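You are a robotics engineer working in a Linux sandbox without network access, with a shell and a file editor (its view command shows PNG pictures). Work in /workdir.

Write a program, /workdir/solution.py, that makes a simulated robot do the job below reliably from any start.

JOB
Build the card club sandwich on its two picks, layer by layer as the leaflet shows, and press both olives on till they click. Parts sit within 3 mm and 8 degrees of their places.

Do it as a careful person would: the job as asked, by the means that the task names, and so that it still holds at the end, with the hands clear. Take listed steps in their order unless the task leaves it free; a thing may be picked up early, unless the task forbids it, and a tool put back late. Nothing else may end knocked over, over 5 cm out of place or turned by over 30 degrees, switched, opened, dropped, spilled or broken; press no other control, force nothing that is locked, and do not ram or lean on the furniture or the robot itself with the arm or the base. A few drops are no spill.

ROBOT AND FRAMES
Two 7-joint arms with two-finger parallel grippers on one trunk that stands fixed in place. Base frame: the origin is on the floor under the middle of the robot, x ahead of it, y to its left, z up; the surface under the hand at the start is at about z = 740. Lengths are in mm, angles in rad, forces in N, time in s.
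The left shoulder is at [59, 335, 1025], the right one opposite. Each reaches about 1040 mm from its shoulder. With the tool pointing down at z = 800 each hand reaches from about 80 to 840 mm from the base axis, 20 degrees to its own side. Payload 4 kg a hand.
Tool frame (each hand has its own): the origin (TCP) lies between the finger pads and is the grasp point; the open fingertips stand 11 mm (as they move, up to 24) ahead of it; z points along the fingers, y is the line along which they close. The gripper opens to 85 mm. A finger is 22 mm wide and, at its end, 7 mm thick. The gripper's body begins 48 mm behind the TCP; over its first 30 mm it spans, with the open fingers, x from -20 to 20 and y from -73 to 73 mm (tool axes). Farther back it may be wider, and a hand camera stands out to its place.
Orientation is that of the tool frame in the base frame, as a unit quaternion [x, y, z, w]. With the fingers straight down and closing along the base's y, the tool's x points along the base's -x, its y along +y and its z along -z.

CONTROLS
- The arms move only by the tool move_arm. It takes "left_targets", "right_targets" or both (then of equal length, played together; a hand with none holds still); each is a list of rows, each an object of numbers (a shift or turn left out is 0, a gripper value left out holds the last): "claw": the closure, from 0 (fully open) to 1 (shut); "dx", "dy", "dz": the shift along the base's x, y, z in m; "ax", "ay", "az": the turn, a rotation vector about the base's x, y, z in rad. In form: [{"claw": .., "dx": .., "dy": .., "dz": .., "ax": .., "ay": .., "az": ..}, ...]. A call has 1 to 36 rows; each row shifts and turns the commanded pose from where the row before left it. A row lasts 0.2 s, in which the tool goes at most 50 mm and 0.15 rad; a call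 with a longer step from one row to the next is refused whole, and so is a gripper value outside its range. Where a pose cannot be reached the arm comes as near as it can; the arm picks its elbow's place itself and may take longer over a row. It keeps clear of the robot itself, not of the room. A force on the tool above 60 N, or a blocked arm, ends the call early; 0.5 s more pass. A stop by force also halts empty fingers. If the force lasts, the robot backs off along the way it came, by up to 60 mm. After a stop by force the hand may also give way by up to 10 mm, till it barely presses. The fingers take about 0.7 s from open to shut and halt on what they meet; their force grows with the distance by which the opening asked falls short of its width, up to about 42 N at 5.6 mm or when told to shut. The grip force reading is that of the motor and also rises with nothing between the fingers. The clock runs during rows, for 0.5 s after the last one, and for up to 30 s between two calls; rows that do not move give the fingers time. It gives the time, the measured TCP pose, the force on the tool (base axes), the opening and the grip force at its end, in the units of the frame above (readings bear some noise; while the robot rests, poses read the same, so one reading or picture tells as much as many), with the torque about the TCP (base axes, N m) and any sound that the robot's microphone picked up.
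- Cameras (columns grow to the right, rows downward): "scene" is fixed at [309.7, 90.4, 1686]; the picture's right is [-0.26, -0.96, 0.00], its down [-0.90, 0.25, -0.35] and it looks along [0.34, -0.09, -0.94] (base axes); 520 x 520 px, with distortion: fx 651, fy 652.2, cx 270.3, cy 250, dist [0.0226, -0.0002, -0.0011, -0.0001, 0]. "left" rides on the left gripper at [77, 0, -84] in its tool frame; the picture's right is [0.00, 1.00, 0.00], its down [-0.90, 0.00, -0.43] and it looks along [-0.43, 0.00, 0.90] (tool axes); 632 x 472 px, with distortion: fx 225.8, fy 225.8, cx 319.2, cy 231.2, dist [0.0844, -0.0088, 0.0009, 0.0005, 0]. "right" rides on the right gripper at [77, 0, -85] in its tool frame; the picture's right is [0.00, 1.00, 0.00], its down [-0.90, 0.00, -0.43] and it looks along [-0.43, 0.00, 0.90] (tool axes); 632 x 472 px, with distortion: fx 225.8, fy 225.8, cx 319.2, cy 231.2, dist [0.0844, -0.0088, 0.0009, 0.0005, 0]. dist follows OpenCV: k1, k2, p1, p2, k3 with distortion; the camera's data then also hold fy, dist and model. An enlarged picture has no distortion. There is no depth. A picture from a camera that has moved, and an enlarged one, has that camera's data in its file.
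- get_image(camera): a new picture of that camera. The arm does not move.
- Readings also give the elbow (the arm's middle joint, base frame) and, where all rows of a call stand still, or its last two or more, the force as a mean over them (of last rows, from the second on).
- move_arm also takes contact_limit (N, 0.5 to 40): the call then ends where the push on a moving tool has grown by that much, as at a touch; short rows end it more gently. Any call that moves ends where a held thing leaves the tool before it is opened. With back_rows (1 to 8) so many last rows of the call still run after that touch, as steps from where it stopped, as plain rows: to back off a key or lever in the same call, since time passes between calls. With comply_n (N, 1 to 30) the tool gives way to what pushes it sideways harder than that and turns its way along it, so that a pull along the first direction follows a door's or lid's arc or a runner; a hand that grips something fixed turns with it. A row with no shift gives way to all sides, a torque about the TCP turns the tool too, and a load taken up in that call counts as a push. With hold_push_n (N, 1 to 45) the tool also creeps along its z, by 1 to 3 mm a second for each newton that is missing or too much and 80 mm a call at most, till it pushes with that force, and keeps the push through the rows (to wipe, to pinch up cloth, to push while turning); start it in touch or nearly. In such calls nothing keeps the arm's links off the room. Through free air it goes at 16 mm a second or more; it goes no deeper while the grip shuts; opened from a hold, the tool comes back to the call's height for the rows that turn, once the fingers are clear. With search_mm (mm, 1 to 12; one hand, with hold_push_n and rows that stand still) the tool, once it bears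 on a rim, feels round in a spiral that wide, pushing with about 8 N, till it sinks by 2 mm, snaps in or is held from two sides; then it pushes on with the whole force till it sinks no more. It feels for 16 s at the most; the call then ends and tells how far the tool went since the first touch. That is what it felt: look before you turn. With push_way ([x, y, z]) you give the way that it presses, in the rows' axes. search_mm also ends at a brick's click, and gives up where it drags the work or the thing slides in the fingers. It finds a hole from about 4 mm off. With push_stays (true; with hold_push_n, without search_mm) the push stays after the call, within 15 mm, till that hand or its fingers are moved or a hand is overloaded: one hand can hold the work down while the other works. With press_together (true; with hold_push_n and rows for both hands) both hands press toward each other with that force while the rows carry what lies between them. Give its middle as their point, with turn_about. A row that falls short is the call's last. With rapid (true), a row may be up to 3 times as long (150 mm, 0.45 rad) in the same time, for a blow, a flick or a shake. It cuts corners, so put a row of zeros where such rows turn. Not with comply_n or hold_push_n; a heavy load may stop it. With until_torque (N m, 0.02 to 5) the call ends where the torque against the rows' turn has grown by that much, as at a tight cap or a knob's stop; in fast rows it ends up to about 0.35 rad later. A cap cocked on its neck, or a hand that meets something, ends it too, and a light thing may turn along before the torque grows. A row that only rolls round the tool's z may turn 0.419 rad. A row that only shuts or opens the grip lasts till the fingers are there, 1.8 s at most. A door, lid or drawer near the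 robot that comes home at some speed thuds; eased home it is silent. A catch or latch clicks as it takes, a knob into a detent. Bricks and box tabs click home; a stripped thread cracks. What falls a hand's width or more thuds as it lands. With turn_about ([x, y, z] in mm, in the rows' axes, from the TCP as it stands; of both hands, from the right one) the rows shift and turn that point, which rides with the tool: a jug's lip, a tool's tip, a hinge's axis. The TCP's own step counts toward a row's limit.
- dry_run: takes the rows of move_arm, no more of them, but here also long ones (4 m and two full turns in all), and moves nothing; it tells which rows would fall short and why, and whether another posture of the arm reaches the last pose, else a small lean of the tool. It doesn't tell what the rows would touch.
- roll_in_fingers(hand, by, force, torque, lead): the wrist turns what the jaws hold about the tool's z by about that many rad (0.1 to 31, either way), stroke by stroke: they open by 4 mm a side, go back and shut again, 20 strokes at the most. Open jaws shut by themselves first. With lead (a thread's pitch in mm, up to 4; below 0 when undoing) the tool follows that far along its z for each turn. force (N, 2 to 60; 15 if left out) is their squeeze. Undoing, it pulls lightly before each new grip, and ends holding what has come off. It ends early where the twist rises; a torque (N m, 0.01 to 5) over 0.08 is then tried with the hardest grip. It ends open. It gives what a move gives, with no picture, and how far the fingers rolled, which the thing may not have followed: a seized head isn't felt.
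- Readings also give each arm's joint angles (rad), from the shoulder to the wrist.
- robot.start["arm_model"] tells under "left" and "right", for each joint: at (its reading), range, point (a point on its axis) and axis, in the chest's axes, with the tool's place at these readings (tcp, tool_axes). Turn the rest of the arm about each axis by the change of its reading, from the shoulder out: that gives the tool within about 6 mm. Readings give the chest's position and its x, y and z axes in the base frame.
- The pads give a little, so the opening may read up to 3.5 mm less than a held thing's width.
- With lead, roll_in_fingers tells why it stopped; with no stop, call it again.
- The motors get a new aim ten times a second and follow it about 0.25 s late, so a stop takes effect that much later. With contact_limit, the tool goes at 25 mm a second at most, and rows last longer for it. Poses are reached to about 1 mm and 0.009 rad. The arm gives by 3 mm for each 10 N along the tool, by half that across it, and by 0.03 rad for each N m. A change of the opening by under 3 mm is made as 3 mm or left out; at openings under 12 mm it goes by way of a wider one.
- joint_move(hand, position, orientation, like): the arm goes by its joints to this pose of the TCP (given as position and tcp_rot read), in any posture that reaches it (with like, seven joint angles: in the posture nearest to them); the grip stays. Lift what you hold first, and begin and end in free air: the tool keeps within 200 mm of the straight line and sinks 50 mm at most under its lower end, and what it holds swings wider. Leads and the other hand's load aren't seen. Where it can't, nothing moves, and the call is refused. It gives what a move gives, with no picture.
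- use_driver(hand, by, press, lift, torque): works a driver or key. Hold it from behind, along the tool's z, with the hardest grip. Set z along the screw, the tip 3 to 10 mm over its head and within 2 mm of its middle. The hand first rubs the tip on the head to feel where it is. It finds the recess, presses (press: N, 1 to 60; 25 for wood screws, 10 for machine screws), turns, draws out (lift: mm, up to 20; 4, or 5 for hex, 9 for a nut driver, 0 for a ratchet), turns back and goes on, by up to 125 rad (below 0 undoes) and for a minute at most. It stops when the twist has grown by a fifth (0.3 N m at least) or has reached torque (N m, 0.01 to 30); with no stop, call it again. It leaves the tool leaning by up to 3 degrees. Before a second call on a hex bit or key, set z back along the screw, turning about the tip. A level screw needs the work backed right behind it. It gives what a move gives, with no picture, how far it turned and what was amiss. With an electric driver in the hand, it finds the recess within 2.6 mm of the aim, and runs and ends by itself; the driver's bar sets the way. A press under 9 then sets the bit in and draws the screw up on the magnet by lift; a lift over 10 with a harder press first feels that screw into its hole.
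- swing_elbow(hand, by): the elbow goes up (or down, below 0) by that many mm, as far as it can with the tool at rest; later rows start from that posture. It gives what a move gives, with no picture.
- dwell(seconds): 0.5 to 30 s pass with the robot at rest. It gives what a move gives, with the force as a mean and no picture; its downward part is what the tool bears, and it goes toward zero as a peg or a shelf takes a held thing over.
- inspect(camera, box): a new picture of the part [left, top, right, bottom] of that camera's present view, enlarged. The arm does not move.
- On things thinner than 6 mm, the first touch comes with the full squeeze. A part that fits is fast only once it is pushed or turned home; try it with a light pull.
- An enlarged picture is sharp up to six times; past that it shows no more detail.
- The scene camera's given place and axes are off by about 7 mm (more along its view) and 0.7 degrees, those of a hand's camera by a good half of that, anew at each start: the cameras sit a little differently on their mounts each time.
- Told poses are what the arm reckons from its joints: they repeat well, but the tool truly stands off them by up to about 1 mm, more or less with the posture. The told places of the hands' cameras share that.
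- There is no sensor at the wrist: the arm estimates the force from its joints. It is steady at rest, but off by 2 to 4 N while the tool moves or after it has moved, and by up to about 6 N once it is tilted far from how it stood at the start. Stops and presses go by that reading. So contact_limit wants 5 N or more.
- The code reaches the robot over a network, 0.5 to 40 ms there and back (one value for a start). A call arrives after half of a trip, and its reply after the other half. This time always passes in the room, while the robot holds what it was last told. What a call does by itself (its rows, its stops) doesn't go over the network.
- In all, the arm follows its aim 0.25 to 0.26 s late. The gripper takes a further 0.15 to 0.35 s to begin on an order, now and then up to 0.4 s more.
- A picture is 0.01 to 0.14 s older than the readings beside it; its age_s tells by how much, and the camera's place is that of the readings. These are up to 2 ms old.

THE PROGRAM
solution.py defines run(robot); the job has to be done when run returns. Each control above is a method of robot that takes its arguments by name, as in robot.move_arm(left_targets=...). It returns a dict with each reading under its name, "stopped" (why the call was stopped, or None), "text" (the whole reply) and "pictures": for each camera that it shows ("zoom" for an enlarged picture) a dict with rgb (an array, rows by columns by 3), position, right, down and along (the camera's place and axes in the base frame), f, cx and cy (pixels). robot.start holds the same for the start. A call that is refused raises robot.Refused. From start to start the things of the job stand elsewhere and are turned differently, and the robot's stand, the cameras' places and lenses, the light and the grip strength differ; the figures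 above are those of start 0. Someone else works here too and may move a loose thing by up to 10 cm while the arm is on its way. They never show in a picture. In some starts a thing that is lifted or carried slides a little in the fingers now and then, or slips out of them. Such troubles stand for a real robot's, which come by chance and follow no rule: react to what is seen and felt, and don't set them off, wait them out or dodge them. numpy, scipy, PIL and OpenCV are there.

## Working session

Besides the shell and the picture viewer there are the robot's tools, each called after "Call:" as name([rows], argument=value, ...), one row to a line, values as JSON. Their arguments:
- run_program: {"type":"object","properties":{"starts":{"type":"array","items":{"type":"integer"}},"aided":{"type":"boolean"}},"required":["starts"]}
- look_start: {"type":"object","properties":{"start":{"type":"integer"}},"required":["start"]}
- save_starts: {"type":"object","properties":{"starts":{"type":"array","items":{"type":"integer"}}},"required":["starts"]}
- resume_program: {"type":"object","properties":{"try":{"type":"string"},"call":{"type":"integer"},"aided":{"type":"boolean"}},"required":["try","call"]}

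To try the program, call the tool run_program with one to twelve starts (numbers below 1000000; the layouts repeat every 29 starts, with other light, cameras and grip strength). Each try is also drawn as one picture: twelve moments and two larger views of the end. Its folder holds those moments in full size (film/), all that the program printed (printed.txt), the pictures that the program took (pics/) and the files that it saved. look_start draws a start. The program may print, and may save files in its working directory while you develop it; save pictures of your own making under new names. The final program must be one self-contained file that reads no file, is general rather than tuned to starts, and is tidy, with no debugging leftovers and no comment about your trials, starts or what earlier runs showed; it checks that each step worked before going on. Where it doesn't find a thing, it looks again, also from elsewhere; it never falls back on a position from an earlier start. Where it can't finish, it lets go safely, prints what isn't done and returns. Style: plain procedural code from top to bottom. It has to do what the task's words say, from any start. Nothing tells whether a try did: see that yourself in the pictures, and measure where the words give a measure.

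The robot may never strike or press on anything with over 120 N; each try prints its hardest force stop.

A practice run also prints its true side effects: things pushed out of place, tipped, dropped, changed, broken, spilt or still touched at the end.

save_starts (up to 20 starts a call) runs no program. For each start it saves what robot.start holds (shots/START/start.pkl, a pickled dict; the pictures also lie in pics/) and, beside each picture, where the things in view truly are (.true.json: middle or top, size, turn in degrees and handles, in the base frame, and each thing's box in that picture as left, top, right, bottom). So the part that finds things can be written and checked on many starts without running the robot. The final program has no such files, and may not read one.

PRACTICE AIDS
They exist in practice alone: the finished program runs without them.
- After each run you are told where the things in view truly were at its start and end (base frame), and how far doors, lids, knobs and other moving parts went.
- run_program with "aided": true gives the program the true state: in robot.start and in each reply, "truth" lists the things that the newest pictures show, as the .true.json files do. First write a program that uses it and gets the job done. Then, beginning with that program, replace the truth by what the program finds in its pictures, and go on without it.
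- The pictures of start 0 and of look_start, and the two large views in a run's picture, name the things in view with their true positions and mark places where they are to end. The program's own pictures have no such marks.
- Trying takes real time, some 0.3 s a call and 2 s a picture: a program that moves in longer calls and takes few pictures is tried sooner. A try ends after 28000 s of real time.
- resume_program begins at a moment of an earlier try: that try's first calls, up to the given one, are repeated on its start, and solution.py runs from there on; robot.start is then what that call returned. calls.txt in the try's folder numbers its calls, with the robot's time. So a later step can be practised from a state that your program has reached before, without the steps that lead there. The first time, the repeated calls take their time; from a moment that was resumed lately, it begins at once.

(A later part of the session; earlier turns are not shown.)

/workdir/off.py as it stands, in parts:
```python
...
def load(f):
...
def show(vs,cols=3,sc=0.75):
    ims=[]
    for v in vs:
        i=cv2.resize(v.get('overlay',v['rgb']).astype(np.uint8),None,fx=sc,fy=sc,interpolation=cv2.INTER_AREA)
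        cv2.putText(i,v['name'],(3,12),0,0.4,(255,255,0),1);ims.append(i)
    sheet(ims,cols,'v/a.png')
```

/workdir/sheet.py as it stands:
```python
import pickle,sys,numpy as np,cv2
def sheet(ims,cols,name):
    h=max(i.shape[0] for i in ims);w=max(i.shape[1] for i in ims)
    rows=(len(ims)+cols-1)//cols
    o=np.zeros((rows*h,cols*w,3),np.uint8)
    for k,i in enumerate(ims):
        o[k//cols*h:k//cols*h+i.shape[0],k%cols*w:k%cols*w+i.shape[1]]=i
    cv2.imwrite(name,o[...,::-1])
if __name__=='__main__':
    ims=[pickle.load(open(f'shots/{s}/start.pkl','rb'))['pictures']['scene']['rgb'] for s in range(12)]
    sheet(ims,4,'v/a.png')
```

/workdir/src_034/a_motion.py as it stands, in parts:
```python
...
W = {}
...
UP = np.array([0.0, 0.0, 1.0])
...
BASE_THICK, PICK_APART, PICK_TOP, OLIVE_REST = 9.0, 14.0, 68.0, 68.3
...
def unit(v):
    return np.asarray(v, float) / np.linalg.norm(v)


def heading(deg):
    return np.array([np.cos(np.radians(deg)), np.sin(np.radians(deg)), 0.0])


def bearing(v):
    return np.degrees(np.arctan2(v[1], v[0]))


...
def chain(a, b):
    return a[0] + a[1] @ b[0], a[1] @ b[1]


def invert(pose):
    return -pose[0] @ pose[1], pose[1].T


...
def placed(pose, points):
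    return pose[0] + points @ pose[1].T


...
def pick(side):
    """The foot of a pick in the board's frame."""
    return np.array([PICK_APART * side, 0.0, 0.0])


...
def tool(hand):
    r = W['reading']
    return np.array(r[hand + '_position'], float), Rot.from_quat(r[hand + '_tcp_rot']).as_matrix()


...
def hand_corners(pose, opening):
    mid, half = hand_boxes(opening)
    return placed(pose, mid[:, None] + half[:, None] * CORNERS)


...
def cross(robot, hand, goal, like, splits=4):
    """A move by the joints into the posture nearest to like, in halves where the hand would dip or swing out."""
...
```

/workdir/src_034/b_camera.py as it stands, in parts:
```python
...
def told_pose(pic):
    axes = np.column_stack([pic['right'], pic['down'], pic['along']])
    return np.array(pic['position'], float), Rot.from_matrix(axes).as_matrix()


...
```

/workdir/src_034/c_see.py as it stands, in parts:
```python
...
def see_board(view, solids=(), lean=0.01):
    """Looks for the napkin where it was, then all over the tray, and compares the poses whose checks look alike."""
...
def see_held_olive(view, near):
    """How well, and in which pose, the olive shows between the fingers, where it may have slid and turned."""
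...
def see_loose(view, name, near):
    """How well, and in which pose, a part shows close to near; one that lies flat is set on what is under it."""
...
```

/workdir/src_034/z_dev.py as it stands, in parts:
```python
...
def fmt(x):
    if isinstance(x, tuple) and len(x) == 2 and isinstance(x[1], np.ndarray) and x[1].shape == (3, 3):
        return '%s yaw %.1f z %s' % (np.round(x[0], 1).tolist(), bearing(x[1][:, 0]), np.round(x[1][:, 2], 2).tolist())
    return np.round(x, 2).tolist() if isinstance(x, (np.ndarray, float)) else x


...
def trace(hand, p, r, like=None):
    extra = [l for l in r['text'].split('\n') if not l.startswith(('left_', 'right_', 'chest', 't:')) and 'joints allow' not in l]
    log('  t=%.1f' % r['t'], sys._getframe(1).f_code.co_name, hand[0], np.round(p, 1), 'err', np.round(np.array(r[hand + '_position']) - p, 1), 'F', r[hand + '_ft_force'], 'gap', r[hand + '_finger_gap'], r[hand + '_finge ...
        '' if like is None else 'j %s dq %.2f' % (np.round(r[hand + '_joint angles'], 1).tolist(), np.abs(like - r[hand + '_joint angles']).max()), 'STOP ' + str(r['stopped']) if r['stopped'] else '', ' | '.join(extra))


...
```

```bash
cd /workdir && grep -n "== second olive" runs/036_start704626/trace.txt; sed -n '/== second olive 1/,$p' runs/036_start704626/trace.txt | grep -v "fit_napkin" | sed -E 's/ j \[[^]]*\] dq/ dq/' | cut -c1-230; cat src/z_dev.py | head -110; ls *.py runs/033* | head -60
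```

```text
595:== second olive 0
622:== second olive 1
== second olive 1
  grasp second olive 9.59 right [687.5, -200.8, 771.7] yaw -178.5 z [0.26, 0.01, -0.97] 17.83
  t=422.9 claw r [691.3, -199.5, 885.4] err [0.0, 0.0, 0.0] F [0.1, 1.1, 0.1] gap 30.8 0.0   
  t=424.8 cross r [681.6, -233.2, 884.3] err [0.4, 0.2, 0.2] F [-0.5, -1.4, -0.4] gap 30.8 0.1 dq 0.04  
  t=426.9 cross r [679.3, -201.0, 885.2] err [0.2, 0.1, -0.3] F [0.0, 0.7, -0.4] gap 30.8 0.0 dq 0.01  
  t=430.9 move r [679.3, -201.0, 802.6] err [-0.6, 0.2, -0.0] F [0.9, -0.3, -0.6] gap 30.8 0.0   
  view v078_take
    fit fit_olive match_olive [691.2, -200.5, 753.2] yaw 61.1 z [0.01, 0.01, -1.0] moved [0.3, 0.17, -0.54] hit 66 / 72
    fit fit_olive match_olive [691.1, -200.5, 753.3] yaw 61.1 z [0.01, 0.01, -1.0] moved [-0.1, 0.01, 0.07] hit 68 / 72
    olive 0.94
    hole 1.13
    fit fit_olive match_olive [690.1, -200.5, 755.2] yaw 91.4 z [-1.0, -0.01, 0.03] moved [-0.86, -0.24, 1.5] hit 91 / 96
    fit fit_olive match_olive [689.6, -200.5, 755.6] yaw 91.7 z [-1.0, -0.01, 0.04] moved [-0.44, -0.02, 0.41] hit 94 / 96
    olive 0.98
  grasp second olive 13.03 right [686.6, -200.5, 771.7] yaw -179.6 z [0.26, 0.0, -0.97] 17.84
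  t=432.8 move r [681.9, -200.5, 789.1] err [0.8, -0.8, -0.1] F [-1.4, -1.1, 2.0] gap 30.8 0.0   
  t=434.3 move r [686.6, -200.5, 771.7] err [0.3, 0.5, 0.1] F [0.7, -0.2, 0.6] gap 30.8 0.1   
  t=435.4 claw r [686.8, -200.1, 771.8] err [0.0, 0.0, 0.0] F [0.7, -0.2, 0.7] gap 17.9 23.4   
  t=437.3 move r [686.8, -200.1, 885.9] err [-0.1, 0.2, 0.4] F [-0.2, 0.0, 0.5] gap 17.9 24.0   
  view v079_measure_grip
    fit fit_olive see_held_olive [691.3, -200.4, 868.9] yaw 89.3 z [-1.0, -0.01, -0.03] moved [0.07, -0.6, 0.44] hit 72 / 77
  held second olive [0.1, -0.6, 18.0] yaw 82.6 z [0.97, 0.0, -0.23] change [-0.18, -0.6, -0.41] 1.93
  seat second olive 3.5 [14.0, 0.0, 68.3] yaw 135.0 z [0.0, 0.0, 1.0]
  t=439.8 cross r [650.4, -187.4, 886.7] err [0.3, -0.0, -0.2] F [0.9, -0.3, -0.1] gap 17.9 23.3 dq 0.07  
  t=442.1 cross r [663.0, -122.0, 886.3] err [0.3, -0.6, 0.0] F [0.0, -0.1, -0.3] gap 17.9 23.9 dq 0.04  
  view v080_thread
  t=444.9 cross r [647.9, -71.1, 903.8] err [-0.2, -0.5, -0.4] F [0.3, 0.4, 0.3] gap 17.9 23.3 dq 0.04  
  t=447.4 move r [647.9, -71.1, 857.3] err [0.6, 0.2, 0.0] F [1.2, 0.5, 1.6] gap 17.9 23.2   
  view v081_measure_grip
    fit fit_olive see_held_olive [644.1, -54.6, 852.2] yaw 43.9 z [0.0, -0.0, 1.0] moved [0.31, -0.65, -1.04] hit 72 / 76
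  held second olive [-1.0, -0.5, 17.6] yaw 82.3 z [0.97, 0.0, -0.23] change [-1.17, 0.14, -0.45] 0.34
    fit board_stayed thread [643.6, -39.5, 763.4] yaw -90.9 z [0.0, 0.0, 1.0] moved [0.32, 0.65, 0.12] hit 17 / 28
  t=448.8 move r [647.9, -69.7, 851.0] err [-0.2, 0.7, 0.7] F [2.1, -1.4, 0.9] gap 17.9 23.3   
  t=450.6 move r [647.9, -69.7, 842.0] err [0.1, 0.9, 5.6] F [1.7, 1.0, 1.7] gap 17.9 24.1  STOP stopped in row 6 (right hand): the force on the tool changed by as much as was asked; the commanded pose now lies on the row's line, 
  t=452.1 move r [647.9, -71.1, 865.3] err [-0.2, -0.6, 0.2] F [0.6, 0.2, 1.2] gap 17.9 23.8   
  view v082_measure_grip
    fit fit_olive see_held_olive [643.3, -55.6, 860.2] yaw 44.3 z [-0.0, 0.02, 1.0] moved [0.13, -0.13, -0.23] hit 72 / 74
  held second olive [-1.3, -0.4, 17.5] yaw 83.1 z [0.98, 0.0, -0.21] change [-0.25, 0.1, -0.1] 1.44
  seat second olive 1.71 [14.0, 0.0, 68.3] yaw 135.0 z [0.0, 0.0, 1.0]
  t=453.3 move r [647.7, -71.7, 903.6] err [0.5, 0.1, 0.1] F [0.3, 0.0, 0.8] gap 17.9 23.9   
  t=455.9 cross r [664.5, -120.9, 886.2] err [-0.1, 0.0, 0.6] F [-0.7, 1.0, 0.0] gap 17.9 24.0 dq 0.02  
  view v083_thread
  t=458.8 cross r [647.4, -70.4, 905.5] err [0.2, -0.0, 0.0] F [2.3, -0.4, 1.6] gap 17.9 24.0 dq 0.04  
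  t=461.4 move r [647.4, -70.4, 858.2] err [-0.2, -0.2, -0.6] F [1.8, -0.7, 0.8] gap 17.9 24.0   
  view v084_measure_grip
    fit fit_olive see_held_olive [642.7, -54.3, 852.8] yaw 43.9 z [0.01, 0.0, 1.0] moved [-0.13, 0.07, 0.13] hit 74 / 77
  held second olive [-1.1, -0.5, 17.6] yaw 83.3 z [0.98, 0.0, -0.21] change [0.15, -0.11, 0.07] 0.21
    fit board_stayed thread [643.8, -40.1, 763.3] yaw -90.9 z [0.0, -0.0, 1.0] moved [0.53, 0.0, -0.01] hit 19 / 40
  t=462.8 move r [647.5, -70.4, 850.6] err [0.6, 0.4, 1.3] F [1.1, 0.2, 0.8] gap 17.9 24.2   
  t=464.7 move r [647.5, -70.4, 841.6] err [-0.3, -0.4, -0.2] F [2.5, -1.0, 1.0] gap 17.9 23.8   
  view v085_slide_on
    fit fit_olive see_threaded [642.8, -54.7, 836.7] yaw 44.3 z [-0.03, 0.07, 1.0] moved [0.18, -0.15, 0.11] hit 68 / 74
    threaded second olive 0.92 [0.18, -0.15, 0.11] 4.07
  t=465.7 move r [647.5, -70.4, 838.4] err [-0.3, -0.1, -0.1] F [1.1, -1.0, 1.0] gap 17.9 24.1   
  t=467.0 claw r [648.0, -70.2, 838.4] err [0.0, 0.0, 0.0] F [2.0, 0.5, 0.4] gap 26.9 0.0   
  t=468.5 move r [648.0, -70.2, 905.4] err [-0.7, -0.2, -0.2] F [2.1, 0.1, 1.4] gap 26.9 0.0   
  t=469.9 claw r [647.3, -70.4, 905.2] err [0.0, 0.0, 0.0] F [2.0, 0.1, 1.3] gap 0.0 19.7   
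  t=472.4 cross r [601.8, -39.8, 886.4] err [0.5, 0.5, 0.4] F [-0.4, 0.8, 0.8] gap 0.0 19.1 dq 0.06  
  t=473.9 cross r [622.3, -42.5, 887.2] err [0.2, -0.1, 0.1] F [0.8, 0.2, 0.8] gap 0.0 19.8 dq 0.02  
  t=475.5 cross r [660.5, -39.3, 902.4] err [0.6, -0.4, 0.2] F [-0.2, -2.5, -0.3] gap 0.0 19.5 dq 0.03  
  view v086_press
  view v087_press
    fit fit_olive see_threaded [641.5, -52.5, 831.9] yaw -0.0 z [0.0, -0.0, 1.0] moved [-0.53, -0.29, 1.23] hit 95 / 96
    threaded second olive 0.99 [-0.53, -0.29, 1.23] 0.25
  t=477.7 move r [642.0, -52.2, 878.4] err [-0.7, 0.4, 0.2] F [-1.2, 0.0, -0.2] gap 0.0 18.8   
  t=479.2 move r [642.0, -52.2, 869.4] err [0.4, -0.5, -0.1] F [0.7, 0.4, -0.3] gap 0.0 19.1   
  t=482.8 move r [642.0, -52.2, 830.0] err [1.2, 0.3, 32.9] F [-0.1, -1.7, 1.5] gap 0.0 13.7  STOP stopped in row 15 (right hand): the force on the tool changed by as much as was asked; the commanded pose now lies on the row's lin
  t=484.7 move r [642.0, -52.2, 894.4] err [-0.7, -0.1, -0.4] F [1.2, 0.5, -0.6] gap 0.0 18.9   
  t=492.0 cross r [430.0, -470.0, 1000.0] err [-0.1, -0.1, 0.3] F [0.1, 0.6, 0.7] gap 0.0 18.6 dq 0.06  


import sys, pickle


def fmt(x):
    if isinstance(x, tuple) and len(x) == 2 and isinstance(x[1], np.ndarray) and x[1].shape == (3, 3):
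        return '%s yaw %.1f z %s' % (np.round(x[0], 1).tolist(), bearing(x[1][:, 0]), np.round(x[1][:, 2], 2).tolist())
    return np.round(x, 2).tolist() if isinstance(x, (np.ndarray, float)) else x


def log(*a):
    if W.get('echo'):
        print(*map(fmt, a))
    else:
        with open('trace.txt', 'a') as f:
            print(*map(fmt, a), file=f)


def trace(hand, p, r, like=None):
    extra = [l for l in r['text'].split('\n') if not l.startswith(('left_', 'right_', 'chest', 't:')) and 'joints allow' not in l]
    log('  t=%.1f' % r['t'], sys._getframe(1).f_code.co_name, hand[0], np.round(p, 1), 'err', np.round(np.array(r[hand + '_position']) - p, 1), 'F', r[hand + '_ft_force'], 'gap', r[hand + '_finger_gap'], r[hand + '_finger_force'],
        '' if like is None else 'j %s dq %.2f' % (np.round(r[hand + '_joint angles'], 1).tolist(), np.abs(like - r[hand + '_joint angles']).max()), 'STOP ' + str(r['stopped']) if r['stopped'] else '', ' | '.join(extra))


def keep(view, pic):
    W['n'] = W.get('n', 0) + 1
    name = 'v%03d_%s' % (W['n'], sys._getframe(2).f_code.co_name)
    view['name'] = name
    log('  view', name)
    state = {k: W[k] for k in W if k != 'reading'}
    state['reading'] = {k: v for k, v in W['reading'].items() if k not in ('pictures', 'arm_model', 'truth')}
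    pickle.dump(dict(view, rgb=cv2.imencode('.png', pic['rgb'])[1], W=state), open(name + '.pkl', 'wb'))


def note(fit, guess):
    view = fit['view']
    im = view.setdefault('overlay', (255 * (view['rgb'] / 255) ** 0.8).astype(np.uint8))
    px = project(view, placed(fit['pose'], fit['points']))
    for q, s, h in zip(px, fit['seen'], fit['hit']):
        if s:
            cv2.circle(im, tuple(int(a) for a in np.round(q * 16)), 24, (0, 255, 255) if h else (255, 0, 255), -1, cv2.LINE_AA, 4)
    if not W.get('echo'):
        cv2.imwrite(view['name'] + '.jpg', im[..., ::-1])
    log('    fit', sys._getframe(2).f_code.co_name, sys._getframe(3).f_code.co_name, fit['pose'], 'moved', fit['pose'][0] - guess[0], 'hit', int(fit['hit'].sum()), '/', int(fit['seen'].sum()))


SABOTAGE = 0


def sabotage(robot, hand, name, where, goal):
    if not SABOTAGE:
        return False
    rng = np.random.default_rng(int(abs(robot.start['left_position'][0]) * 10) + 1000 * (list(LAYERS) + list(OLIVES)).index(name) + SABOTAGE)
    done = W.setdefault('sab', [])
    if name in done or where != rng.choice(['way', 'near', 'near']):
        return False
    done.append(name)
    k = rng.uniform(0.3, 1) if where == 'way' else rng.choice([0, rng.uniform(0, 1), rng.uniform(0.5, 1)])
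    p, R = tool(hand)
    if name in OLIVES and where == 'near':
        travel(robot, hand, shifted(goal, (1 - k) * (p - goal[0])))
    elif where == 'way':
        travel(robot, hand, (p + k * (goal[0] - p), goal[1]))
    else:
        move(robot, hand, (p + k * (goal[0] - p), turn(k * Rot.from_matrix(goal[1] @ R.T).as_rotvec()) @ R))
    log('SABOTAGE', name, where, float(k))
    claw(robot, hand, gap(hand) + 5)
    claw(robot, hand, W['asked'])
    return True
cal0.py
cal1.py
col.py
ed.py
ed2.py
final.py
final_035.py
geo.py
geo2.py
lib0.py
m1.py
off.py
pk.py
rep.py
sh.py
sheet.py
solution.py
sub.py
t1.py
t10.py
t11.py
t12.py
t13.py
t14.py
t15.py
t16.py
t17.py
t18.py
t19.py
t2.py
t20.py
t21.py
t22.py
t23.py
t24.py
t25.py
t3.py
t4.py
t5.py
t6.py
t7.py
t8.py
t9.py
t_cross.py
t_gather.py
t_phys.py
t_press.py
t_res.py

runs/033_start519568:
calls.txt
film
film.png
pics
printed.txt
solution.py
trace.txt
v001_get_bearings.jpg
v001_get_bearings.pkl
v002_get_bearings.jpg
```

```bash
cd /workdir && tail -32 runs/033_start519568/solution.py; cat off.py; grep -h -A3 "threaded .* olive" runs/0{22,23,24,25,28,29,34}_*/trace.txt | grep -B1 -A1 "err .*STOP" | grep -v "^--" | sed -E 's/STOP stopped in (row [0-9]+).*/STOP \1/' | grep -v "fit " | cut -c1-140 | head -50
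```

```text
    k = rng.uniform(0.3, 1) if where == 'way' else rng.choice([0, rng.uniform(0, 1), rng.uniform(0.5, 1)])
    p, R = tool(hand)
    if name in OLIVES and where == 'near':
        travel(robot, hand, shifted(goal, (1 - k) * (p - goal[0])))
    elif where == 'way':
        travel(robot, hand, (p + k * (goal[0] - p), goal[1]))
    else:
        move(robot, hand, (p + k * (goal[0] - p), turn(k * Rot.from_matrix(goal[1] @ R.T).as_rotvec()) @ R))
    log('SABOTAGE', name, where, float(k))
    claw(robot, hand, gap(hand) + 5)
    claw(robot, hand, W['asked'])
    return True


def run(robot):
    class Start: pass
    s = Start(); s.start = dict(robot.start)
    s.start['pictures'] = {h: robot.get_image(camera=h)['pictures'][h] for h in SIDE}
    begin(s)
    for hand in SIDE:
        park(robot, hand)
    to_do = (list(LAYERS) + list(OLIVES))[DONE:]
    W['stack'] += sum(height(n) for n in list(LAYERS)[:DONE])
    W['topped'] = TOPPED
    print(get_bearings(robot, 'right'), get_bearings(robot, 'left'))
    find(robot, to_do[1:])
    while to_do and add_part(robot, to_do[0]):
        to_do.pop(0)
    for hand in list(W['busy']):
        park(robot, hand)
    print('left:', to_do)
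DONE, TOPPED = 5, []
import pickle,glob,sys,os
exec(''.join(open(f).read() for f in sorted(glob.glob('/workdir/src/*.py'))))
from sheet import sheet
def load(f):
    v=pickle.load(open(f,'rb'))
    if 'W' in v:
        W.clear();W.update(v.pop('W'));v['rgb']=cv2.imdecode(v['rgb'],1)
    else:
        W.setdefault('fix',{})[v['hand']]=v['fix'];v['fingers']=hand_corners(v['tool'],v['gap'])[:7]
    W['echo']=True
    v['rgb']=cv2.GaussianBlur(v['rgb'].astype(np.float32),(0,0),0.9)
    return v
def show(vs,cols=3,sc=0.75):
    ims=[]
    for v in vs:
        i=cv2.resize(v.get('overlay',v['rgb']).astype(np.uint8),None,fx=sc,fy=sc,interpolation=cv2.INTER_AREA)
        cv2.putText(i,v['name'],(3,12),0,0.4,(255,255,0),1);ims.append(i)
    sheet(ims,cols,'v/a.png')
  t=423.9 move r [686.7, -46.6, 870.1] err [-0.0, -0.2, 0.6] F [0.0, -3.9, 0.7] gap 0.0 29.9   
  t=427.5 move r [686.7, -46.6, 832.0] err [1.6, 0.8, 33.7] F [0.5, -2.3, 3.2] gap 0.0 29.7  STOP row 16
  t=527.2 move r [660.0, -37.2, 869.8] err [0.5, -0.2, -0.2] F [0.4, -0.2, 1.1] gap 0.0 33.4   
  t=530.6 move r [660.0, -37.2, 831.7] err [1.7, -0.4, 34.0] F [1.4, -2.4, 3.2] gap 0.0 33.6  STOP row 15
  t=403.5 move r [673.3, -155.1, 870.6] err [0.1, 0.0, -0.3] F [0.3, -0.8, 1.6] gap 0.0 20.7   
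  t=406.7 move r [673.3, -155.1, 832.5] err [0.3, -0.2, 33.6] F [-0.6, -0.8, 3.8] gap 0.0 15.7  STOP row 13
  t=498.2 move r [655.5, -134.8, 870.3] err [-0.7, -0.1, 0.3] F [0.1, -1.3, 2.5] gap 0.0 20.6   
  t=501.6 move r [655.5, -134.8, 832.2] err [0.5, -0.1, 33.8] F [-0.5, -0.7, 4.3] gap 0.0 16.2  STOP row 14
    threaded first olive 0.95 [0.4, 0.21, -0.35] 0.44
  t=418.4 move r [650.1, 9.0, 833.3] err [0.6, -0.0, 3.6] F [1.0, -2.4, -0.3] gap 17.6 43.7  STOP row 3
  t=419.5 move r [650.1, 9.0, 833.3] err [0.6, -0.0, 3.5] F [-0.5, -3.3, 3.6] gap 17.6 44.1   
  t=433.3 move r [645.7, 25.9, 869.6] err [0.0, 0.1, -0.3] F [-0.1, 0.5, 2.0] gap 0.0 30.7   
  t=436.6 move r [645.7, 25.9, 831.5] err [0.8, 0.4, 35.2] F [-0.7, -0.5, 4.3] gap 0.0 33.8  STOP row 14
  t=481.9 move r [645.8, -3.4, 869.4] err [0.3, -0.3, -0.5] F [-0.1, 0.5, 1.2] gap 0.0 34.5   
  t=485.1 move r [645.8, -3.4, 831.3] err [0.4, -0.1, 35.2] F [-0.8, -0.4, 3.6] gap 0.0 34.2  STOP row 13
  t=446.1 move r [707.2, -172.3, 870.3] err [0.2, 0.2, 0.5] F [1.2, 3.6, 0.2] gap 0.0 21.7   
  t=449.7 move r [707.2, -172.3, 832.2] err [1.3, 0.5, 33.3] F [0.5, 1.9, 2.3] gap 0.0 22.2  STOP row 15
  t=498.9 move r [702.1, -200.0, 870.5] err [-0.2, -0.4, 0.4] F [0.3, 2.8, 0.7] gap 0.0 21.7   
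  t=502.7 move r [702.1, -200.0, 832.4] err [-0.1, 0.8, 33.1] F [-1.8, 2.6, 2.2] gap 0.0 16.8  STOP row 16
  t=458.3 move r [677.6, -79.8, 870.8] err [-0.7, 0.3, 0.4] F [-0.1, 0.8, 0.8] gap 0.0 35.6   
  t=461.9 move r [677.6, -79.8, 832.7] err [0.7, 0.6, 33.2] F [-1.9, 2.9, 2.4] gap 0.0 34.1  STOP row 16
  t=534.0 move r [680.9, -53.5, 869.4] err [-0.3, 0.0, -0.3] F [-1.3, 0.8, -0.4] gap 0.0 30.7   
  t=537.5 move r [680.9, -53.5, 831.3] err [0.5, 0.5, 34.7] F [-1.4, -0.3, 2.2] gap 0.0 31.2  STOP row 15
  t=389.5 move r [690.9, -61.9, 870.4] err [0.4, 0.1, 0.1] F [-1.6, 0.2, 1.5] gap 0.0 31.6   
  t=393.4 move r [690.9, -61.9, 832.3] err [1.2, -0.5, 34.2] F [-3.9, -0.5, 2.4] gap 0.0 31.2  STOP row 17
  t=427.0 move r [664.1, -53.5, 870.0] err [-0.0, 0.0, -0.8] F [-2.2, 0.5, 0.5] gap 0.0 32.3   
  t=430.5 move r [664.1, -53.5, 831.9] err [1.1, 1.0, 34.5] F [-1.6, 0.0, 0.5] gap 0.0 32.4  STOP row 15
  t=432.8 move l [670.1, -8.1, 870.9] err [0.7, 0.3, 0.4] F [-1.5, 0.9, 1.8] gap 0.0 21.2   
  t=436.5 move l [670.1, -8.1, 832.8] err [1.1, -0.4, 33.1] F [-0.6, 2.2, 2.3] gap 0.0 20.6  STOP row 16
  t=483.2 move r [675.1, 17.9, 869.5] err [0.3, 0.1, 0.7] F [-0.6, -0.4, 0.3] gap 0.0 19.9   
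  t=486.9 move r [675.1, 17.9, 831.4] err [1.7, 0.7, 34.9] F [-0.6, 0.1, 1.6] gap 0.0 16.2  STOP row 16
  t=404.6 move r [669.2, -18.7, 871.0] err [0.1, -0.2, 0.1] F [-1.3, 0.0, 0.5] gap 0.0 36.3   
  t=408.2 move r [669.2, -18.7, 832.9] err [0.6, 0.3, 32.8] F [-3.1, -0.1, 2.4] gap 0.0 36.0  STOP row 15
  t=454.0 move r [641.7, -12.4, 870.2] err [0.4, 0.1, -0.4] F [-1.3, 0.3, 1.2] gap 0.0 36.7   
  t=457.3 move r [641.7, -12.4, 832.1] err [1.0, 0.8, 33.8] F [-2.3, -0.5, 2.3] gap 0.0 34.8  STOP row 14
  t=403.5 move r [690.1, 3.6, 870.3] err [0.2, -0.4, 0.6] F [-0.4, -1.3, -0.5] gap 0.0 21.7   
  t=407.1 move r [690.1, 3.6, 832.2] err [0.5, 0.5, 33.7] F [0.2, 0.6, 2.1] gap 0.0 16.9  STOP row 16
  t=486.2 move r [691.2, -25.8, 870.2] err [-0.7, -0.1, 0.5] F [-1.0, -1.2, -0.9] gap 0.0 22.1   
  t=489.9 move r [691.2, -25.8, 832.1] err [0.8, 0.3, 33.7] F [-2.7, -1.3, 1.6] gap 0.0 16.8  STOP row 16
    threaded first olive 0.96 [-0.08, 0.05, -0.1] 0.09
  t=381.1 move r [631.0, -23.6, 833.6] err [-0.3, 0.3, 1.8] F [1.8, -0.2, 2.0] gap 18.5 28.0  STOP row 3
  t=382.2 claw r [630.7, -23.3, 835.3] err [0.0, 0.0, 0.0] F [1.3, -0.4, 1.2] gap 27.3 0.0   
  t=393.9 move r [626.1, -5.4, 870.4] err [0.3, 0.1, -0.0] F [0.8, -0.7, 0.4] gap 0.0 21.5   
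  t=397.5 move r [626.1, -5.4, 832.3] err [0.8, 0.9, 33.7] F [-0.6, -0.7, 1.1] gap 0.0 21.3  STOP row 15
  t=446.5 move r [627.6, -33.4, 871.5] err [-0.4, 0.4, -1.0] F [0.9, -0.2, -0.1] gap 0.0 22.2   
  t=449.8 move r [627.6, -33.4, 833.4] err [0.1, 0.9, 32.4] F [-0.1, -2.0, 1.9] gap 0.0 22.4  STOP row 14
  t=388.8 move r [647.3, -26.0, 869.9] err [0.5, -0.4, -1.1] F [0.8, -3.0, 0.0] gap 0.0 22.7   
  t=392.1 move r [647.3, -26.0, 831.8] err [1.3, -0.0, 34.0] F [-0.8, -3.8, 3.6] gap 0.0 19.4  STOP row 14
  t=473.4 move r [647.1, -53.8, 869.8] err [0.1, -0.4, -0.4] F [0.9, -4.0, 1.3] gap 0.0 23.6   
  t=476.8 move r [647.1, -53.8, 831.7] err [1.3, 0.6, 34.2] F [0.4, -3.2, 2.9] gap 0.0 23.7  STOP row 15
```

```bash
cd /workdir && cat > t30.py <<'EOF'
import glob,re,numpy as np
n=0;stops=0;lean=[]
for f in sorted(glob.glob('runs/0*/trace.txt')):
    r=int(f[5:8])
    if r not in (19,20,21,22,23,24,25,28,29,34,36): continue
    L=open(f).read().split('\n'); part=''
    for i,l in enumerate(L):
        if l.startswith('== '): part=l
        if 'olive' not in part: continue
        if 'view' in l and 'slide_on' in l:
            n+=1
            j=i
            while ' claw ' not in L[j]: j+=1
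            mv=[x for x in L[i:j] if ' move ' in x]
            err=[eval(re.search(r'err (\[.*?\])',x).group(1))[2] for x in mv]
            z=[eval(re.search(r'move . (\[.*?\])',x).group(1))[2] for x in mv]
            pm=L[i-1]; z0=eval(re.search(r'move . (\[.*?\])',pm).group(1))[2]
            k=j
            while k<len(L) and 'threaded' not in L[k] or 'fit' in L[k]: k+=1
            depth=z0+6.5-z[-1]-err[-1]
            lean.append(depth)
            if any('STOP' in x for x in mv) or depth<9: print(f[5:-10],part,'depth %.1f'%depth,err,['S' if 'STOP' in x else '' for x in mv],L[k].strip()[9:])
        if 'board_stayed' in l:
            for x in L[i+1:i+3]:
                if 'STOP' in x: stops+=1; print('   early',f[5:-10],part,re.search(r'err (\[.*?\])',x).group(1), l.split('moved')[1])
print(n,stops,np.percentile(lean,[0,5,25,50,75,100]))
EOF
python3 t30.py
```

```text
019_start12 == first olive 0 depth 7.7 [1.6] [''] first olive 0.99 [-0.08, 0.11, 1.0] 1.1
019_start14 == first olive 0 depth 5.5 [0.1] [''] first olive 0.97 [0.33, -0.11, 1.26] 0.18
019_start14 == second olive 0 depth 7.7 [0.1] [''] second olive 1.0 [0.19, 0.84, 1.29] 0.17
019_start15 == first olive 0 depth 7.9 [0.3] [''] first olive 1.0 [0.6, 0.34, 0.96] 0.58
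019_start15 == second olive 0 depth 3.2 [0.4] [''] second olive 1.0 [0.3, -0.24, 1.43] 0.58
019_start17 == second olive 0 depth 8.5 [0.7] [''] second olive 0.98 [0.53, -0.07, 0.93] 0.14
019_start18 == first olive 1 depth 5.9 [0.4] [''] first olive 0.98 [-0.38, 0.26, 1.06] 1.67
019_start18 == second olive 1 depth 5.6 [0.6] [''] second olive 0.99 [-0.26, -0.04, 1.0] 0.19
019_start20 == second olive 1 depth 9.0 [-0.7] [''] second olive 1.0 [-1.42, 0.11, 0.58] 1.0
019_start21 == first olive 0 depth 8.4 [0.4] [''] first olive 1.0 [0.06, -1.2, 1.07] 0.44
019_start21 == second olive 1 depth 5.8 [-0.3] [''] second olive 1.0 [-0.07, 1.03, 0.91] 0.74
020_start25 == first olive 2 depth 6.0 [0.1] [''] first olive 1.0 [-0.33, 0.52, 0.99] 1.17
021_start26 == second olive 2 depth 2.5 [0.3] [''] second olive 0.99 [-0.57, 0.89, 0.82] 0.56
021_start30 == first olive 5 depth 5.7 [-0.3] [''] first olive 1.0 [-0.06, -0.11, 0.93] 0.3
021_start31 == first olive 1 depth 7.9 [0.0] [''] first olive 1.0 [0.25, 0.18, 0.74] 0.53
021_start31 == second olive 2 depth 6.3 [-0.6] [''] second olive 0.99 [0.27, 0.55, 0.87] 0.43
022_start32 == first olive 1 depth 8.8 [-0.6] [''] first olive 0.97 [0.25, 1.01, 0.93] 0.9
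022_start32 == second olive 1 depth 6.9 [0.8] [''] second olive 0.99 [0.87, -0.68, 1.12] 0.97
022_start33 == first olive 1 depth 9.0 [0.1] [''] first olive 1.0 [-0.55, 1.0, 1.08] 0.53
022_start33 == second olive 1 depth 7.9 [0.1] [''] second olive 1.0 [0.65, 0.44, 0.87] 0.43
022_start34 == first olive 1 depth 5.8 [3.6, 3.5] ['S', ''] first olive 0.99 [0.22, 0.86, 0.89] 0.61
022_start35 == first olive 1 depth 8.2 [1.5] [''] first olive 0.98 [0.35, 0.47, 0.72] 0.23
022_start36 == first olive 1 depth 8.5 [-0.5] [''] first olive 0.99 [0.58, 0.11, 0.78] 0.16
022_start37 == first olive 0 depth 8.9 [-0.9] [''] first olive 1.0 [-0.16, -1.2, 0.73] 0.17
022_start38 == first olive 1 depth 8.9 [-0.2] [''] first olive 0.97 [-0.76, -0.38, 0.85] 1.21
022_start40 == second olive 1 depth 8.0 [0.7] [''] second olive 0.99 [0.71, 0.59, 1.03] 0.35
022_start41 == first olive 0 depth 7.3 [1.8] ['S'] first olive 0.99 [0.13, -0.02, 1.05] 0.67
022_start41 == second olive 0 depth 6.4 [-0.1] [''] second olive 0.99 [-1.26, 0.51, 0.59] 0.19
022_start42 == first olive 0 depth 6.8 [0.9] [''] first olive 0.98 [-0.67, -0.19, 1.05] 0.98
022_start42 == second olive 1 depth 8.4 [0.3] [''] second olive 1.0 [-0.11, 0.49, 1.14] 0.91
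022_start43 == first olive 0 depth 3.9 [-0.2] [''] first olive 1.0 [-0.15, 0.66, 0.92] 1.16
022_start43 == second olive 0 depth 3.4 [-0.3] [''] second olive 1.0 [0.56, 1.09, 0.94] 0.74
023_start158276 == first olive 0 depth 7.9 [-0.7] [''] first olive 0.98 [-0.02, 0.92, 1.01] 0.57
023_start158276 == second olive 0 depth 7.8 [1.2] [''] second olive 0.99 [0.93, 0.04, 0.56] 0.59
023_start339663 == second olive 0 depth 8.5 [-0.6] [''] second olive 0.98 [0.13, 0.76, 0.81] 0.53
023_start383552 == second olive 0 depth 6.6 [0.1] [''] second olive 0.99 [0.41, -0.42, 0.83] 0.35
023_start50731 == second olive 0 depth 8.0 [0.7] [''] second olive 1.0 [0.55, 0.46, 0.96] 0.42
023_start562013 == first olive 1 depth 7.8 [0.7] [''] first olive 0.99 [-0.84, 0.17, 0.9] 0.33
023_start562013 == second olive 0 depth 4.7 [-0.2] [''] second olive 0.99 [-0.03, 0.56, 1.18] 0.32
023_start861268 == first olive 1 depth 6.7 [2.1] [''] first olive 1.0 [-0.07, 0.25, 1.07] 0.39
023_start98802 == second olive 1 depth 6.9 [0.4] [''] second olive 1.0 [-0.6, 0.03, 0.91] 0.33
023_start994008 == first olive 1 depth 8.9 [0.6] [''] first olive 1.0 [-0.24, 0.5, 1.06] 0.7
024_start129915 == first olive 0 depth 5.2 [1.1] [''] first olive 0.95 [-0.73, -0.32, 0.87] 1.78
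024_start225227 == second olive 1 depth 5.2 [-0.0] [''] second olive 0.99 [-0.71, 0.58, 0.91] 0.52
024_start39417 == first olive 1 depth 7.5 [-0.3] [''] first olive 1.0 [0.07, 0.89, 0.99] 0.31
024_start39417 == second olive 1 depth 7.6 [-0.1] [''] second olive 1.0 [-0.86, -0.37, 0.88] 0.71
024_start438585 == first olive 2 depth 5.8 [0.3] [''] first olive 1.0 [-0.45, 1.51, 0.9] 1.58
024_start438585 == second olive 3 depth 5.1 [0.9] [''] second olive 1.0 [-0.15, 0.03, 1.12] 0.51
024_start577914 == second olive 1 depth 7.5 [0.7] [''] second olive 0.98 [0.34, 0.43, 1.03] 0.36
024_start62081 == first olive 1 depth 7.6 [0.0] [''] first olive 0.98 [-0.37, 0.7, 0.9] 1.78
024_start73348 == first olive 1 depth 7.1 [-0.3] [''] first olive 0.99 [-0.36, -0.74, 0.98] 0.93
024_start867117 == first olive 1 depth 5.9 [0.6] [''] first olive 1.0 [-0.04, 0.27, 0.8] 0.19
024_start867117 == second olive 0 depth 6.8 [-0.3] [''] second olive 0.97 [0.08, 0.17, 1.07] 0.72
024_start90222 == second olive 1 depth 5.8 [0.5] [''] second olive 1.0 [0.24, -0.32, 1.02] 0.31
024_start95219 == second olive 1 depth 8.7 [-0.7] [''] second olive 0.99 [-0.69, 0.4, 1.08] 0.5
025_start139743 == first olive 0 depth 8.9 [0.3] [''] first olive 0.98 [-0.63, -0.04, 0.91] 1.42
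025_start416049 == first olive 0 depth 8.3 [0.6] [''] first olive 1.0 [0.43, -0.15, 1.08] 0.59
025_start48945 == first olive 0 depth 8.8 [0.4] [''] first olive 0.99 [0.21, -0.67, 1.05] 0.82
025_start48945 == second olive 0 depth 8.5 [-0.3] [''] second olive 1.0 [-0.18, 0.77, 1.2] 0.39
025_start605236 == first olive 1 depth 8.5 [0.2] [''] first olive 0.99 [-0.41, 0.54, 0.96] 0.77
025_start64967 == first olive 1 depth 6.8 [2.6] [''] first olive 0.97 [-0.44, 0.01, 0.97] 1.03
025_start658011 == first olive 1 depth 7.1 [-0.1] [''] first olive 1.0 [0.43, -0.26, 0.93] 0.09
025_start658011 == second olive 0 depth 8.7 [0.3] [''] second olive 1.0 [0.29, 0.27, 0.85] 0.36
028_start438585 == first olive 1 depth 8.8 [0.9] [''] first olive 1.0 [-0.19, 0.3, 1.13] 1.35
028_start438585 == second olive 1 depth 7.6 [-0.3] [''] second olive 1.0 [0.15, -0.89, 0.82] 0.31
028_start90222 == first olive 1 depth 8.8 [0.9] [''] first olive 1.0 [-0.01, 0.84, 1.15] 0.28
028_start90222 == second olive 1 depth 7.0 [-0.2] [''] second olive 1.0 [0.07, 0.17, 0.87] 0.66
029_start109674 == first olive 0 depth 8.9 [0.8] [''] first olive 0.96 [-0.75, -0.67, 0.85] 0.75
029_start144034 == first olive 0 depth 8.4 [0.3] [''] first olive 1.0 [0.63, 0.2, 0.83] 0.48
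029_start36181 == first olive 1 depth 7.0 [0.0] [''] first olive 0.97 [-0.06, 0.6, 1.35] 0.73
029_start36181 == second olive 1 depth 6.3 [0.6] [''] second olive 0.99 [-0.61, 0.07, 0.83] 0.14
029_start588814 == second olive 0 depth 8.0 [0.4] [''] second olive 1.0 [0.53, 0.0, 0.8] 0.28
029_start735278 == first olive 0 depth 6.1 [1.4] [''] first olive 0.99 [-0.76, -0.15, 1.09] 0.06
029_start735278 == second olive 0 depth 4.1 [-0.3] [''] second olive 1.0 [-0.95, -0.19, 0.88] 0.15
029_start895773 == first olive 1 depth 8.3 [0.0] [''] first olive 0.98 [-0.49, 0.83, 0.99] 1.49
034_start317659 == first olive 0 depth 6.7 [0.4] [''] first olive 0.98 [-0.66, -0.53, 1.07] 0.52
034_start317659 == second olive 0 depth 8.0 [0.4] [''] second olive 1.0 [-0.33, 0.04, 1.02] 0.32
034_start370191 == first olive 1 depth 7.7 [1.9] [''] first olive 0.99 [0.22, 0.59, 0.93] 0.65
034_start408390 == first olive 0 depth 6.7 [2.2] [''] first olive 1.0 [-0.74, -0.07, 1.03] 0.33
034_start408390 == second olive 0 depth 5.9 [0.0] [''] second olive 1.0 [-0.64, 0.03, 1.18] 0.18
034_start454923 == first olive 1 depth 6.7 [0.2] [''] first olive 1.0 [0.44, -0.03, 1.57] 0.73
034_start485823 == first olive 0 depth 8.8 [-0.6] [''] first olive 1.0 [-0.06, -0.2, 1.72] 0.42
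034_start516662 == second olive 0 depth 8.2 [0.5] [''] second olive 1.0 [0.58, -1.28, 0.58] 0.81
034_start542500 == first olive 0 depth 2.1 [0.2] [''] first olive 0.97 [-0.01, 1.25, 0.81] 0.2
034_start542500 == second olive 0 depth 8.9 [0.4] [''] second olive 0.99 [-0.29, 0.89, 0.95] 0.42
   early 034_start615515 == second olive 0 [-0.6, 0.1, 2.3]  [0.1, -0.02, 0.23] hit 12 / 22
034_start615515 == second olive 0 depth 7.3 [1.3] [''] second olive 1.0 [0.1, 0.41, 1.0] 0.78
036_start704626 == first olive 0 depth 8.7 [0.5] [''] first olive 1.0 [-0.16, -0.44, 1.07] 0.36
   early 036_start704626 == second olive 1 [0.1, 0.9, 5.6]  [0.32, 0.65, 0.12] hit 17 / 28
183 2 [ 2.1   5.23  7.65  9.1   9.8  11.1 ]
```

```bash
cd /workdir && cat > t31.py <<'EOF'
from off import *
import off, json
g=off.__dict__
v0=load('runs/036_start704626/v086_press.pkl')
P='runs/035_start704626/pics/'
def mk(n,hand='right',gp=0.0):
    j=json.load(open(P+'%03d_zoom.json'%n)); rgb=cv2.imread(P+'%03d_zoom.png'%n)[...,::-1].copy()
    told=told_pose(j); T=chain(told,invert(W['mount'][hand]))
    W['reading'][hand+'_position']=T[0];W['reading'][hand+'_tcp_rot']=Rot.from_matrix(T[1]).as_quat();W['reading'][hand+'_finger_gap']=gp
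    return dict(hand=hand,rgb=cv2.GaussianBlur(rgb.astype(np.float32),(0,0),0.9),f=j['f'],mid=np.array([j['cx'],j['cy']]),told=told,fingers=hand_corners(T,gp)[:7],name=str(n))
if __name__=='__main__':
    name='second olive'
    W['echo']=True
    vs=[]
    v=mk(310); see_board(v); print('board',fmt(W['board']),W['topped'])
    rest=placed(W['board'],pick(1)+UP*OLIVE_REST); print(rest)
    for n in (297,300):
        v=mk(n,gp=17.9); T=tool('right'); print(n,fmt(T))
        near=chain(T,invert(( np.array([0,0,0.]),np.eye(3))))
        p=placed(T,np.array([0,0,17.5])); r=see_held_olive(v,(p,np.eye(3))); print('->',r[0],fmt(r[1]),'in tool',fmt(chain(invert(T),r[1]))); vs.append(v)
    for n,h in ((311,'right'),(315,'left'),(321,'right'),(325,'right')):
        v=mk(n,h); r=see_loose(v,name,(rest,np.eye(3))); print(n,'->',r[0],fmt(r[1])); vs.append(v)
    show(vs,3,0.6)
EOF
python3 t31.py 2>&1 | grep -v "    fit\|    olive" | cut -c1-200
```

```text
board [642.4, -40.5, 762.3] yaw -90.1 z [0.0, 0.0, 1.0] [np.float64(-1.0)]
[642.33856623 -54.54405056 830.60735127]
297 [647.9, -71.7, 857.8] yaw 106.8 z [-0.25, 0.94, -0.23]
-> 0.935064935064935 [642.9, -55.6, 853.2] yaw -0.0 z [0.0, -0.01, 1.0] in tool [-0.5, -0.7, 17.5] yaw 94.0 z [0.97, 0.01, -0.24]
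300 [648.3, -70.5, 847.1] yaw 108.4 z [-0.25, 0.94, -0.22]
-> 0.9113924050632911 [643.3, -54.2, 842.5] yaw -0.0 z [-0.01, -0.01, 1.0] in tool [-0.7, -0.6, 17.7] yaw 93.5 z [0.97, -0.0, -0.23]
311 -> 0.5520833333333334 [640.9, -47.4, 837.3] yaw 6.5 z [-0.01, 0.8, 0.6]
315 -> 0.6041666666666666 [644.2, -44.5, 828.0] yaw -0.0 z [0.0, 0.0, 1.0]
321 -> 0.34375 [640.6, -49.9, 828.0] yaw 0.1 z [0.0, 0.0, 1.0]
325 -> 0.9861111111111112 [640.4, -51.0, 839.6] yaw -8.5 z [0.15, 0.98, -0.09]
```

View /workdir/v/a.png

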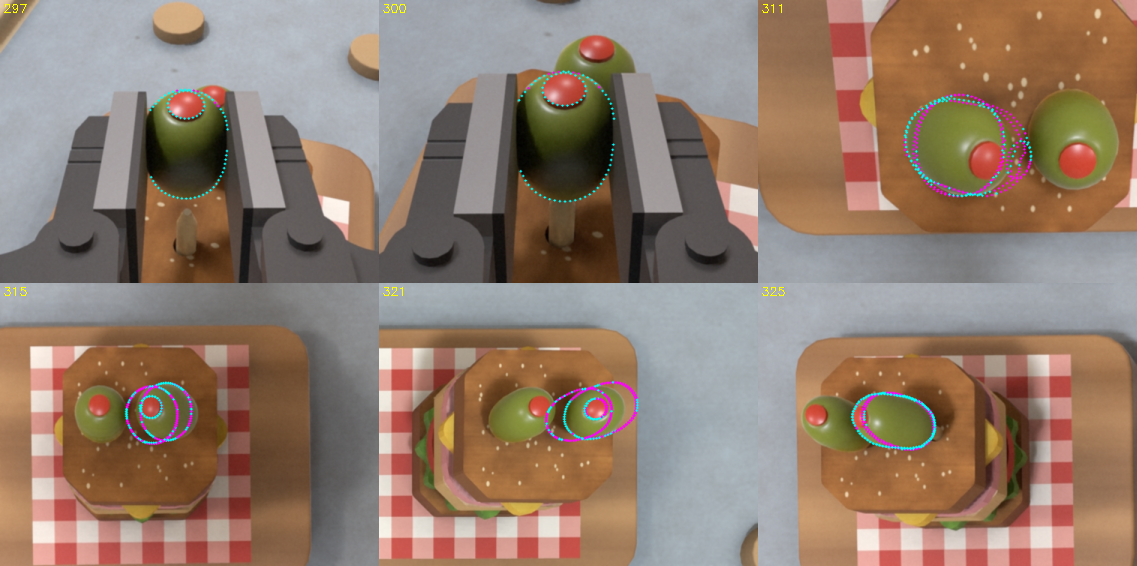

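```bash
cd /workdir && cat > t32.py <<'EOF'
import glob,re,numpy as np,pickle
from off import *
rows=[]
for f in sorted(glob.glob('runs/0*/trace.txt')):
    r=int(f[5:8])
    if r not in (22,23,24,25,28,29,34,36): continue
    L=open(f).read().split('\n'); part=''
    for i,l in enumerate(L):
        if l.startswith('== '): part=l
        if 'olive' not in part: continue
        if 'view' in l and 'slide_on' in l:
            v=pickle.load(open(f[:-9]+l.split()[1]+'.pkl','rb'))
            num=lambda s,k:np.array(eval(re.search(k+r' (\[.*?\])',s).group(1)))
            ol=num(L[i+1],'see_threaded'); z=num(L[i+1],' z'); mv=num(L[i+1],'moved')
            ray=unit(ol-v['told'][0]); u=heading(bearing(ray)); w=np.cross(UP,u)
            j=i
            while 'board_stayed thread' not in L[j] and 'fit_board' not in L[j]: j-=1
            bs=num(L[j],'moved') if 'board_stayed' in L[j] else np.zeros(3)
            j=i
            while 'fit_napkin fit_board' not in L[j]: j-=1
            b0=num(L[j],'fit_board')
            k=i
            while 'fit_napkin fit_board' not in L[k]: k+=1
            b1=num(L[k],'fit_board')
            e=num(L[i-1],'err')
            helds=[num(x,'olive') for x in L[max(i-25,0):i] if x.startswith('  held') and 'olive' in x]
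            ch=helds[-1]-helds[-2] if len(helds)>1 else np.zeros(3)
            rows.append([np.degrees(np.arcsin(-ray[2])),(b1-b0)@u,(b1-b0)@w,bs@u,bs@w,np.degrees(z@u),np.degrees(z@w),mv@u,mv[2],e@u,e@w,e[2],ch[0],ch[2]])
a=np.array(rows); a=a[np.abs(a[:,1])<8]
np.set_printoptions(precision=2,suppress=True,linewidth=200)
print('elev du dw bs_u bs_w lean_u lean_w mv_u mv_z e_u e_w e_z chx chz',len(a))
print(np.histogram(a[:,0],[0,30,40,50,60,70,90]))
for lo,hi in ((0,45),(45,60),(60,90)):
    b=a[(a[:,0]>lo)&(a[:,0]<=hi)]
    print(len(b),b.mean(0));print('   ',b.std(0))
print(np.sort(a[:,11])[-12:]); print(np.sort(a[:,1])[[0,1,2,3,4,-5,-4,-3,-2,-1]])
EOF
python3 t32.py; cat > solution.py <<'EOF'
def run(robot):
    print('\n'.join(l for l in robot.start['text'].split('\n') if not l.startswith(('left_', 'chest'))))
    print('stopped', robot.start['stopped'])
EOF
```

```text
elev du dw bs_u bs_w lean_u lean_w mv_u mv_z e_u e_w e_z chx chz 154
(array([ 5, 23, 50, 49,  5,  0]), array([ 0, 30, 40, 50, 60, 70, 90]))
36 [34.53  0.45  0.02 -0.02 -0.03  0.29 -0.01  0.03 -0.03 -0.18  0.03 -0.04 -0.54 -0.15]
    [11.07  0.95  0.49  0.52  0.41  0.98  0.3   0.31  0.28  0.37  0.33  0.4   0.81  0.89]
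91 [50.74  0.38 -0.04 -0.06 -0.1   0.07 -0.02 -0.03  0.02 -0.07  0.01  0.08 -0.27 -0.03]
    [2.05 0.65 0.55 0.54 0.39 0.78 0.32 0.25 0.26 0.34 0.31 0.64 0.72 0.76]
5 [68.63  0.32 -0.26 -0.01  0.08  0.58  0.09 -0.22  0.28 -0.11  0.19 -0.06 -1.14 -0.44]
    [0.4  0.29 0.44 0.04 0.2  0.34 0.26 0.25 0.05 0.23 0.16 0.61 3.03 0.4 ]
[0.7 0.7 0.7 0.8 0.9 0.9 0.9 1.  1.1 1.6 2.5 3.5]
[-2.18 -1.81 -1.8  -1.8  -1.54  1.98  2.06  2.06  2.25  2.33]
```

Call:
resume_program(try="035_start704626", call=261)

```text
start 704626: the program ran to its end; ended at 448 s after 0 calls; force stops 0; side effects: club olive0 is still touched; picture: runs/037_start704626/film.png
truly, at the start (base frame, mm): sandwich board with two picks middle [645.0, -40.0, 788.0], turned -90.0 degrees; card lettuce leaf middle [705.0, -290.0, 755.0], turned -82.0 degrees; card tomato round middle [600.0, 110.0, 756.0], turned -102.0 degrees; card onion round middle [600.0, -190.0, 755.0], turned -75.0 degrees; pale card toast middle [705.0, 210.0, 757.0], turned -96.0 degrees; thick card ham middle [600.0, -290.0, 755.0], turned -80.0 degrees; thick card cheese middle [705.0, 110.0, 755.0], turned -104.0 degrees; seeded card toast middle [600.0, 210.0, 757.0], turned -85.0 degrees; wooden olive middle [798.0, -165.0, 749.0], turned -28.0 degrees; wooden olive middle [753.0, -213.0, 754.0], turned -155.0 degrees; sandwich project tray middle [645.0, -40.0, 748.0], turned -90.0 degrees
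truly, at the end (base frame, mm): sandwich board with two picks middle [645.0, -40.0, 788.0], turned -90.0 degrees; card lettuce leaf middle [645.0, -40.0, 774.0], turned -90.0 degrees; card tomato round middle [645.0, -40.0, 780.0], turned -90.0 degrees; card onion round middle [644.0, -40.0, 785.0], turned -90.0 degrees; pale card toast middle [644.0, -40.0, 792.0], turned -90.0 degrees; thick card ham middle [644.0, -40.0, 799.0], turned -90.0 degrees; thick card cheese middle [644.0, -40.0, 804.0], turned -91.0 degrees; seeded card toast middle [644.0, -40.0, 811.0], turned -91.0 degrees; wooden olive middle [644.0, -51.0, 843.0], turned -52.0 degrees; wooden olive middle [644.0, -26.0, 830.0], turned 154.0 degrees; sandwich project tray middle [645.0, -40.0, 748.0], turned -90.0 degrees; club sandwich leaflet middle [927.0, -40.0, 873.0], turned -90.0 degrees
t: 447.7
right_position: [648.0, -69.6, 847.7]
right_tcp_rot: [0.472, 0.624, 0.383, -0.491]
right_ft_force: [0.1, 0.0, 7.4]
right_moment: [0.14, 0.18, 0.12]
right_finger_gap: 17.9
right_finger_force: 24.3
right_joint angles: [-0.068, 1.386, -0.058, 0.82, -1.154, 1.653, 2.265]
right_elbow: [471.8, -362.8, 1101.9]
right joints allow a turn about the tool's z of: [5.236, -0.873]
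stopped None
```

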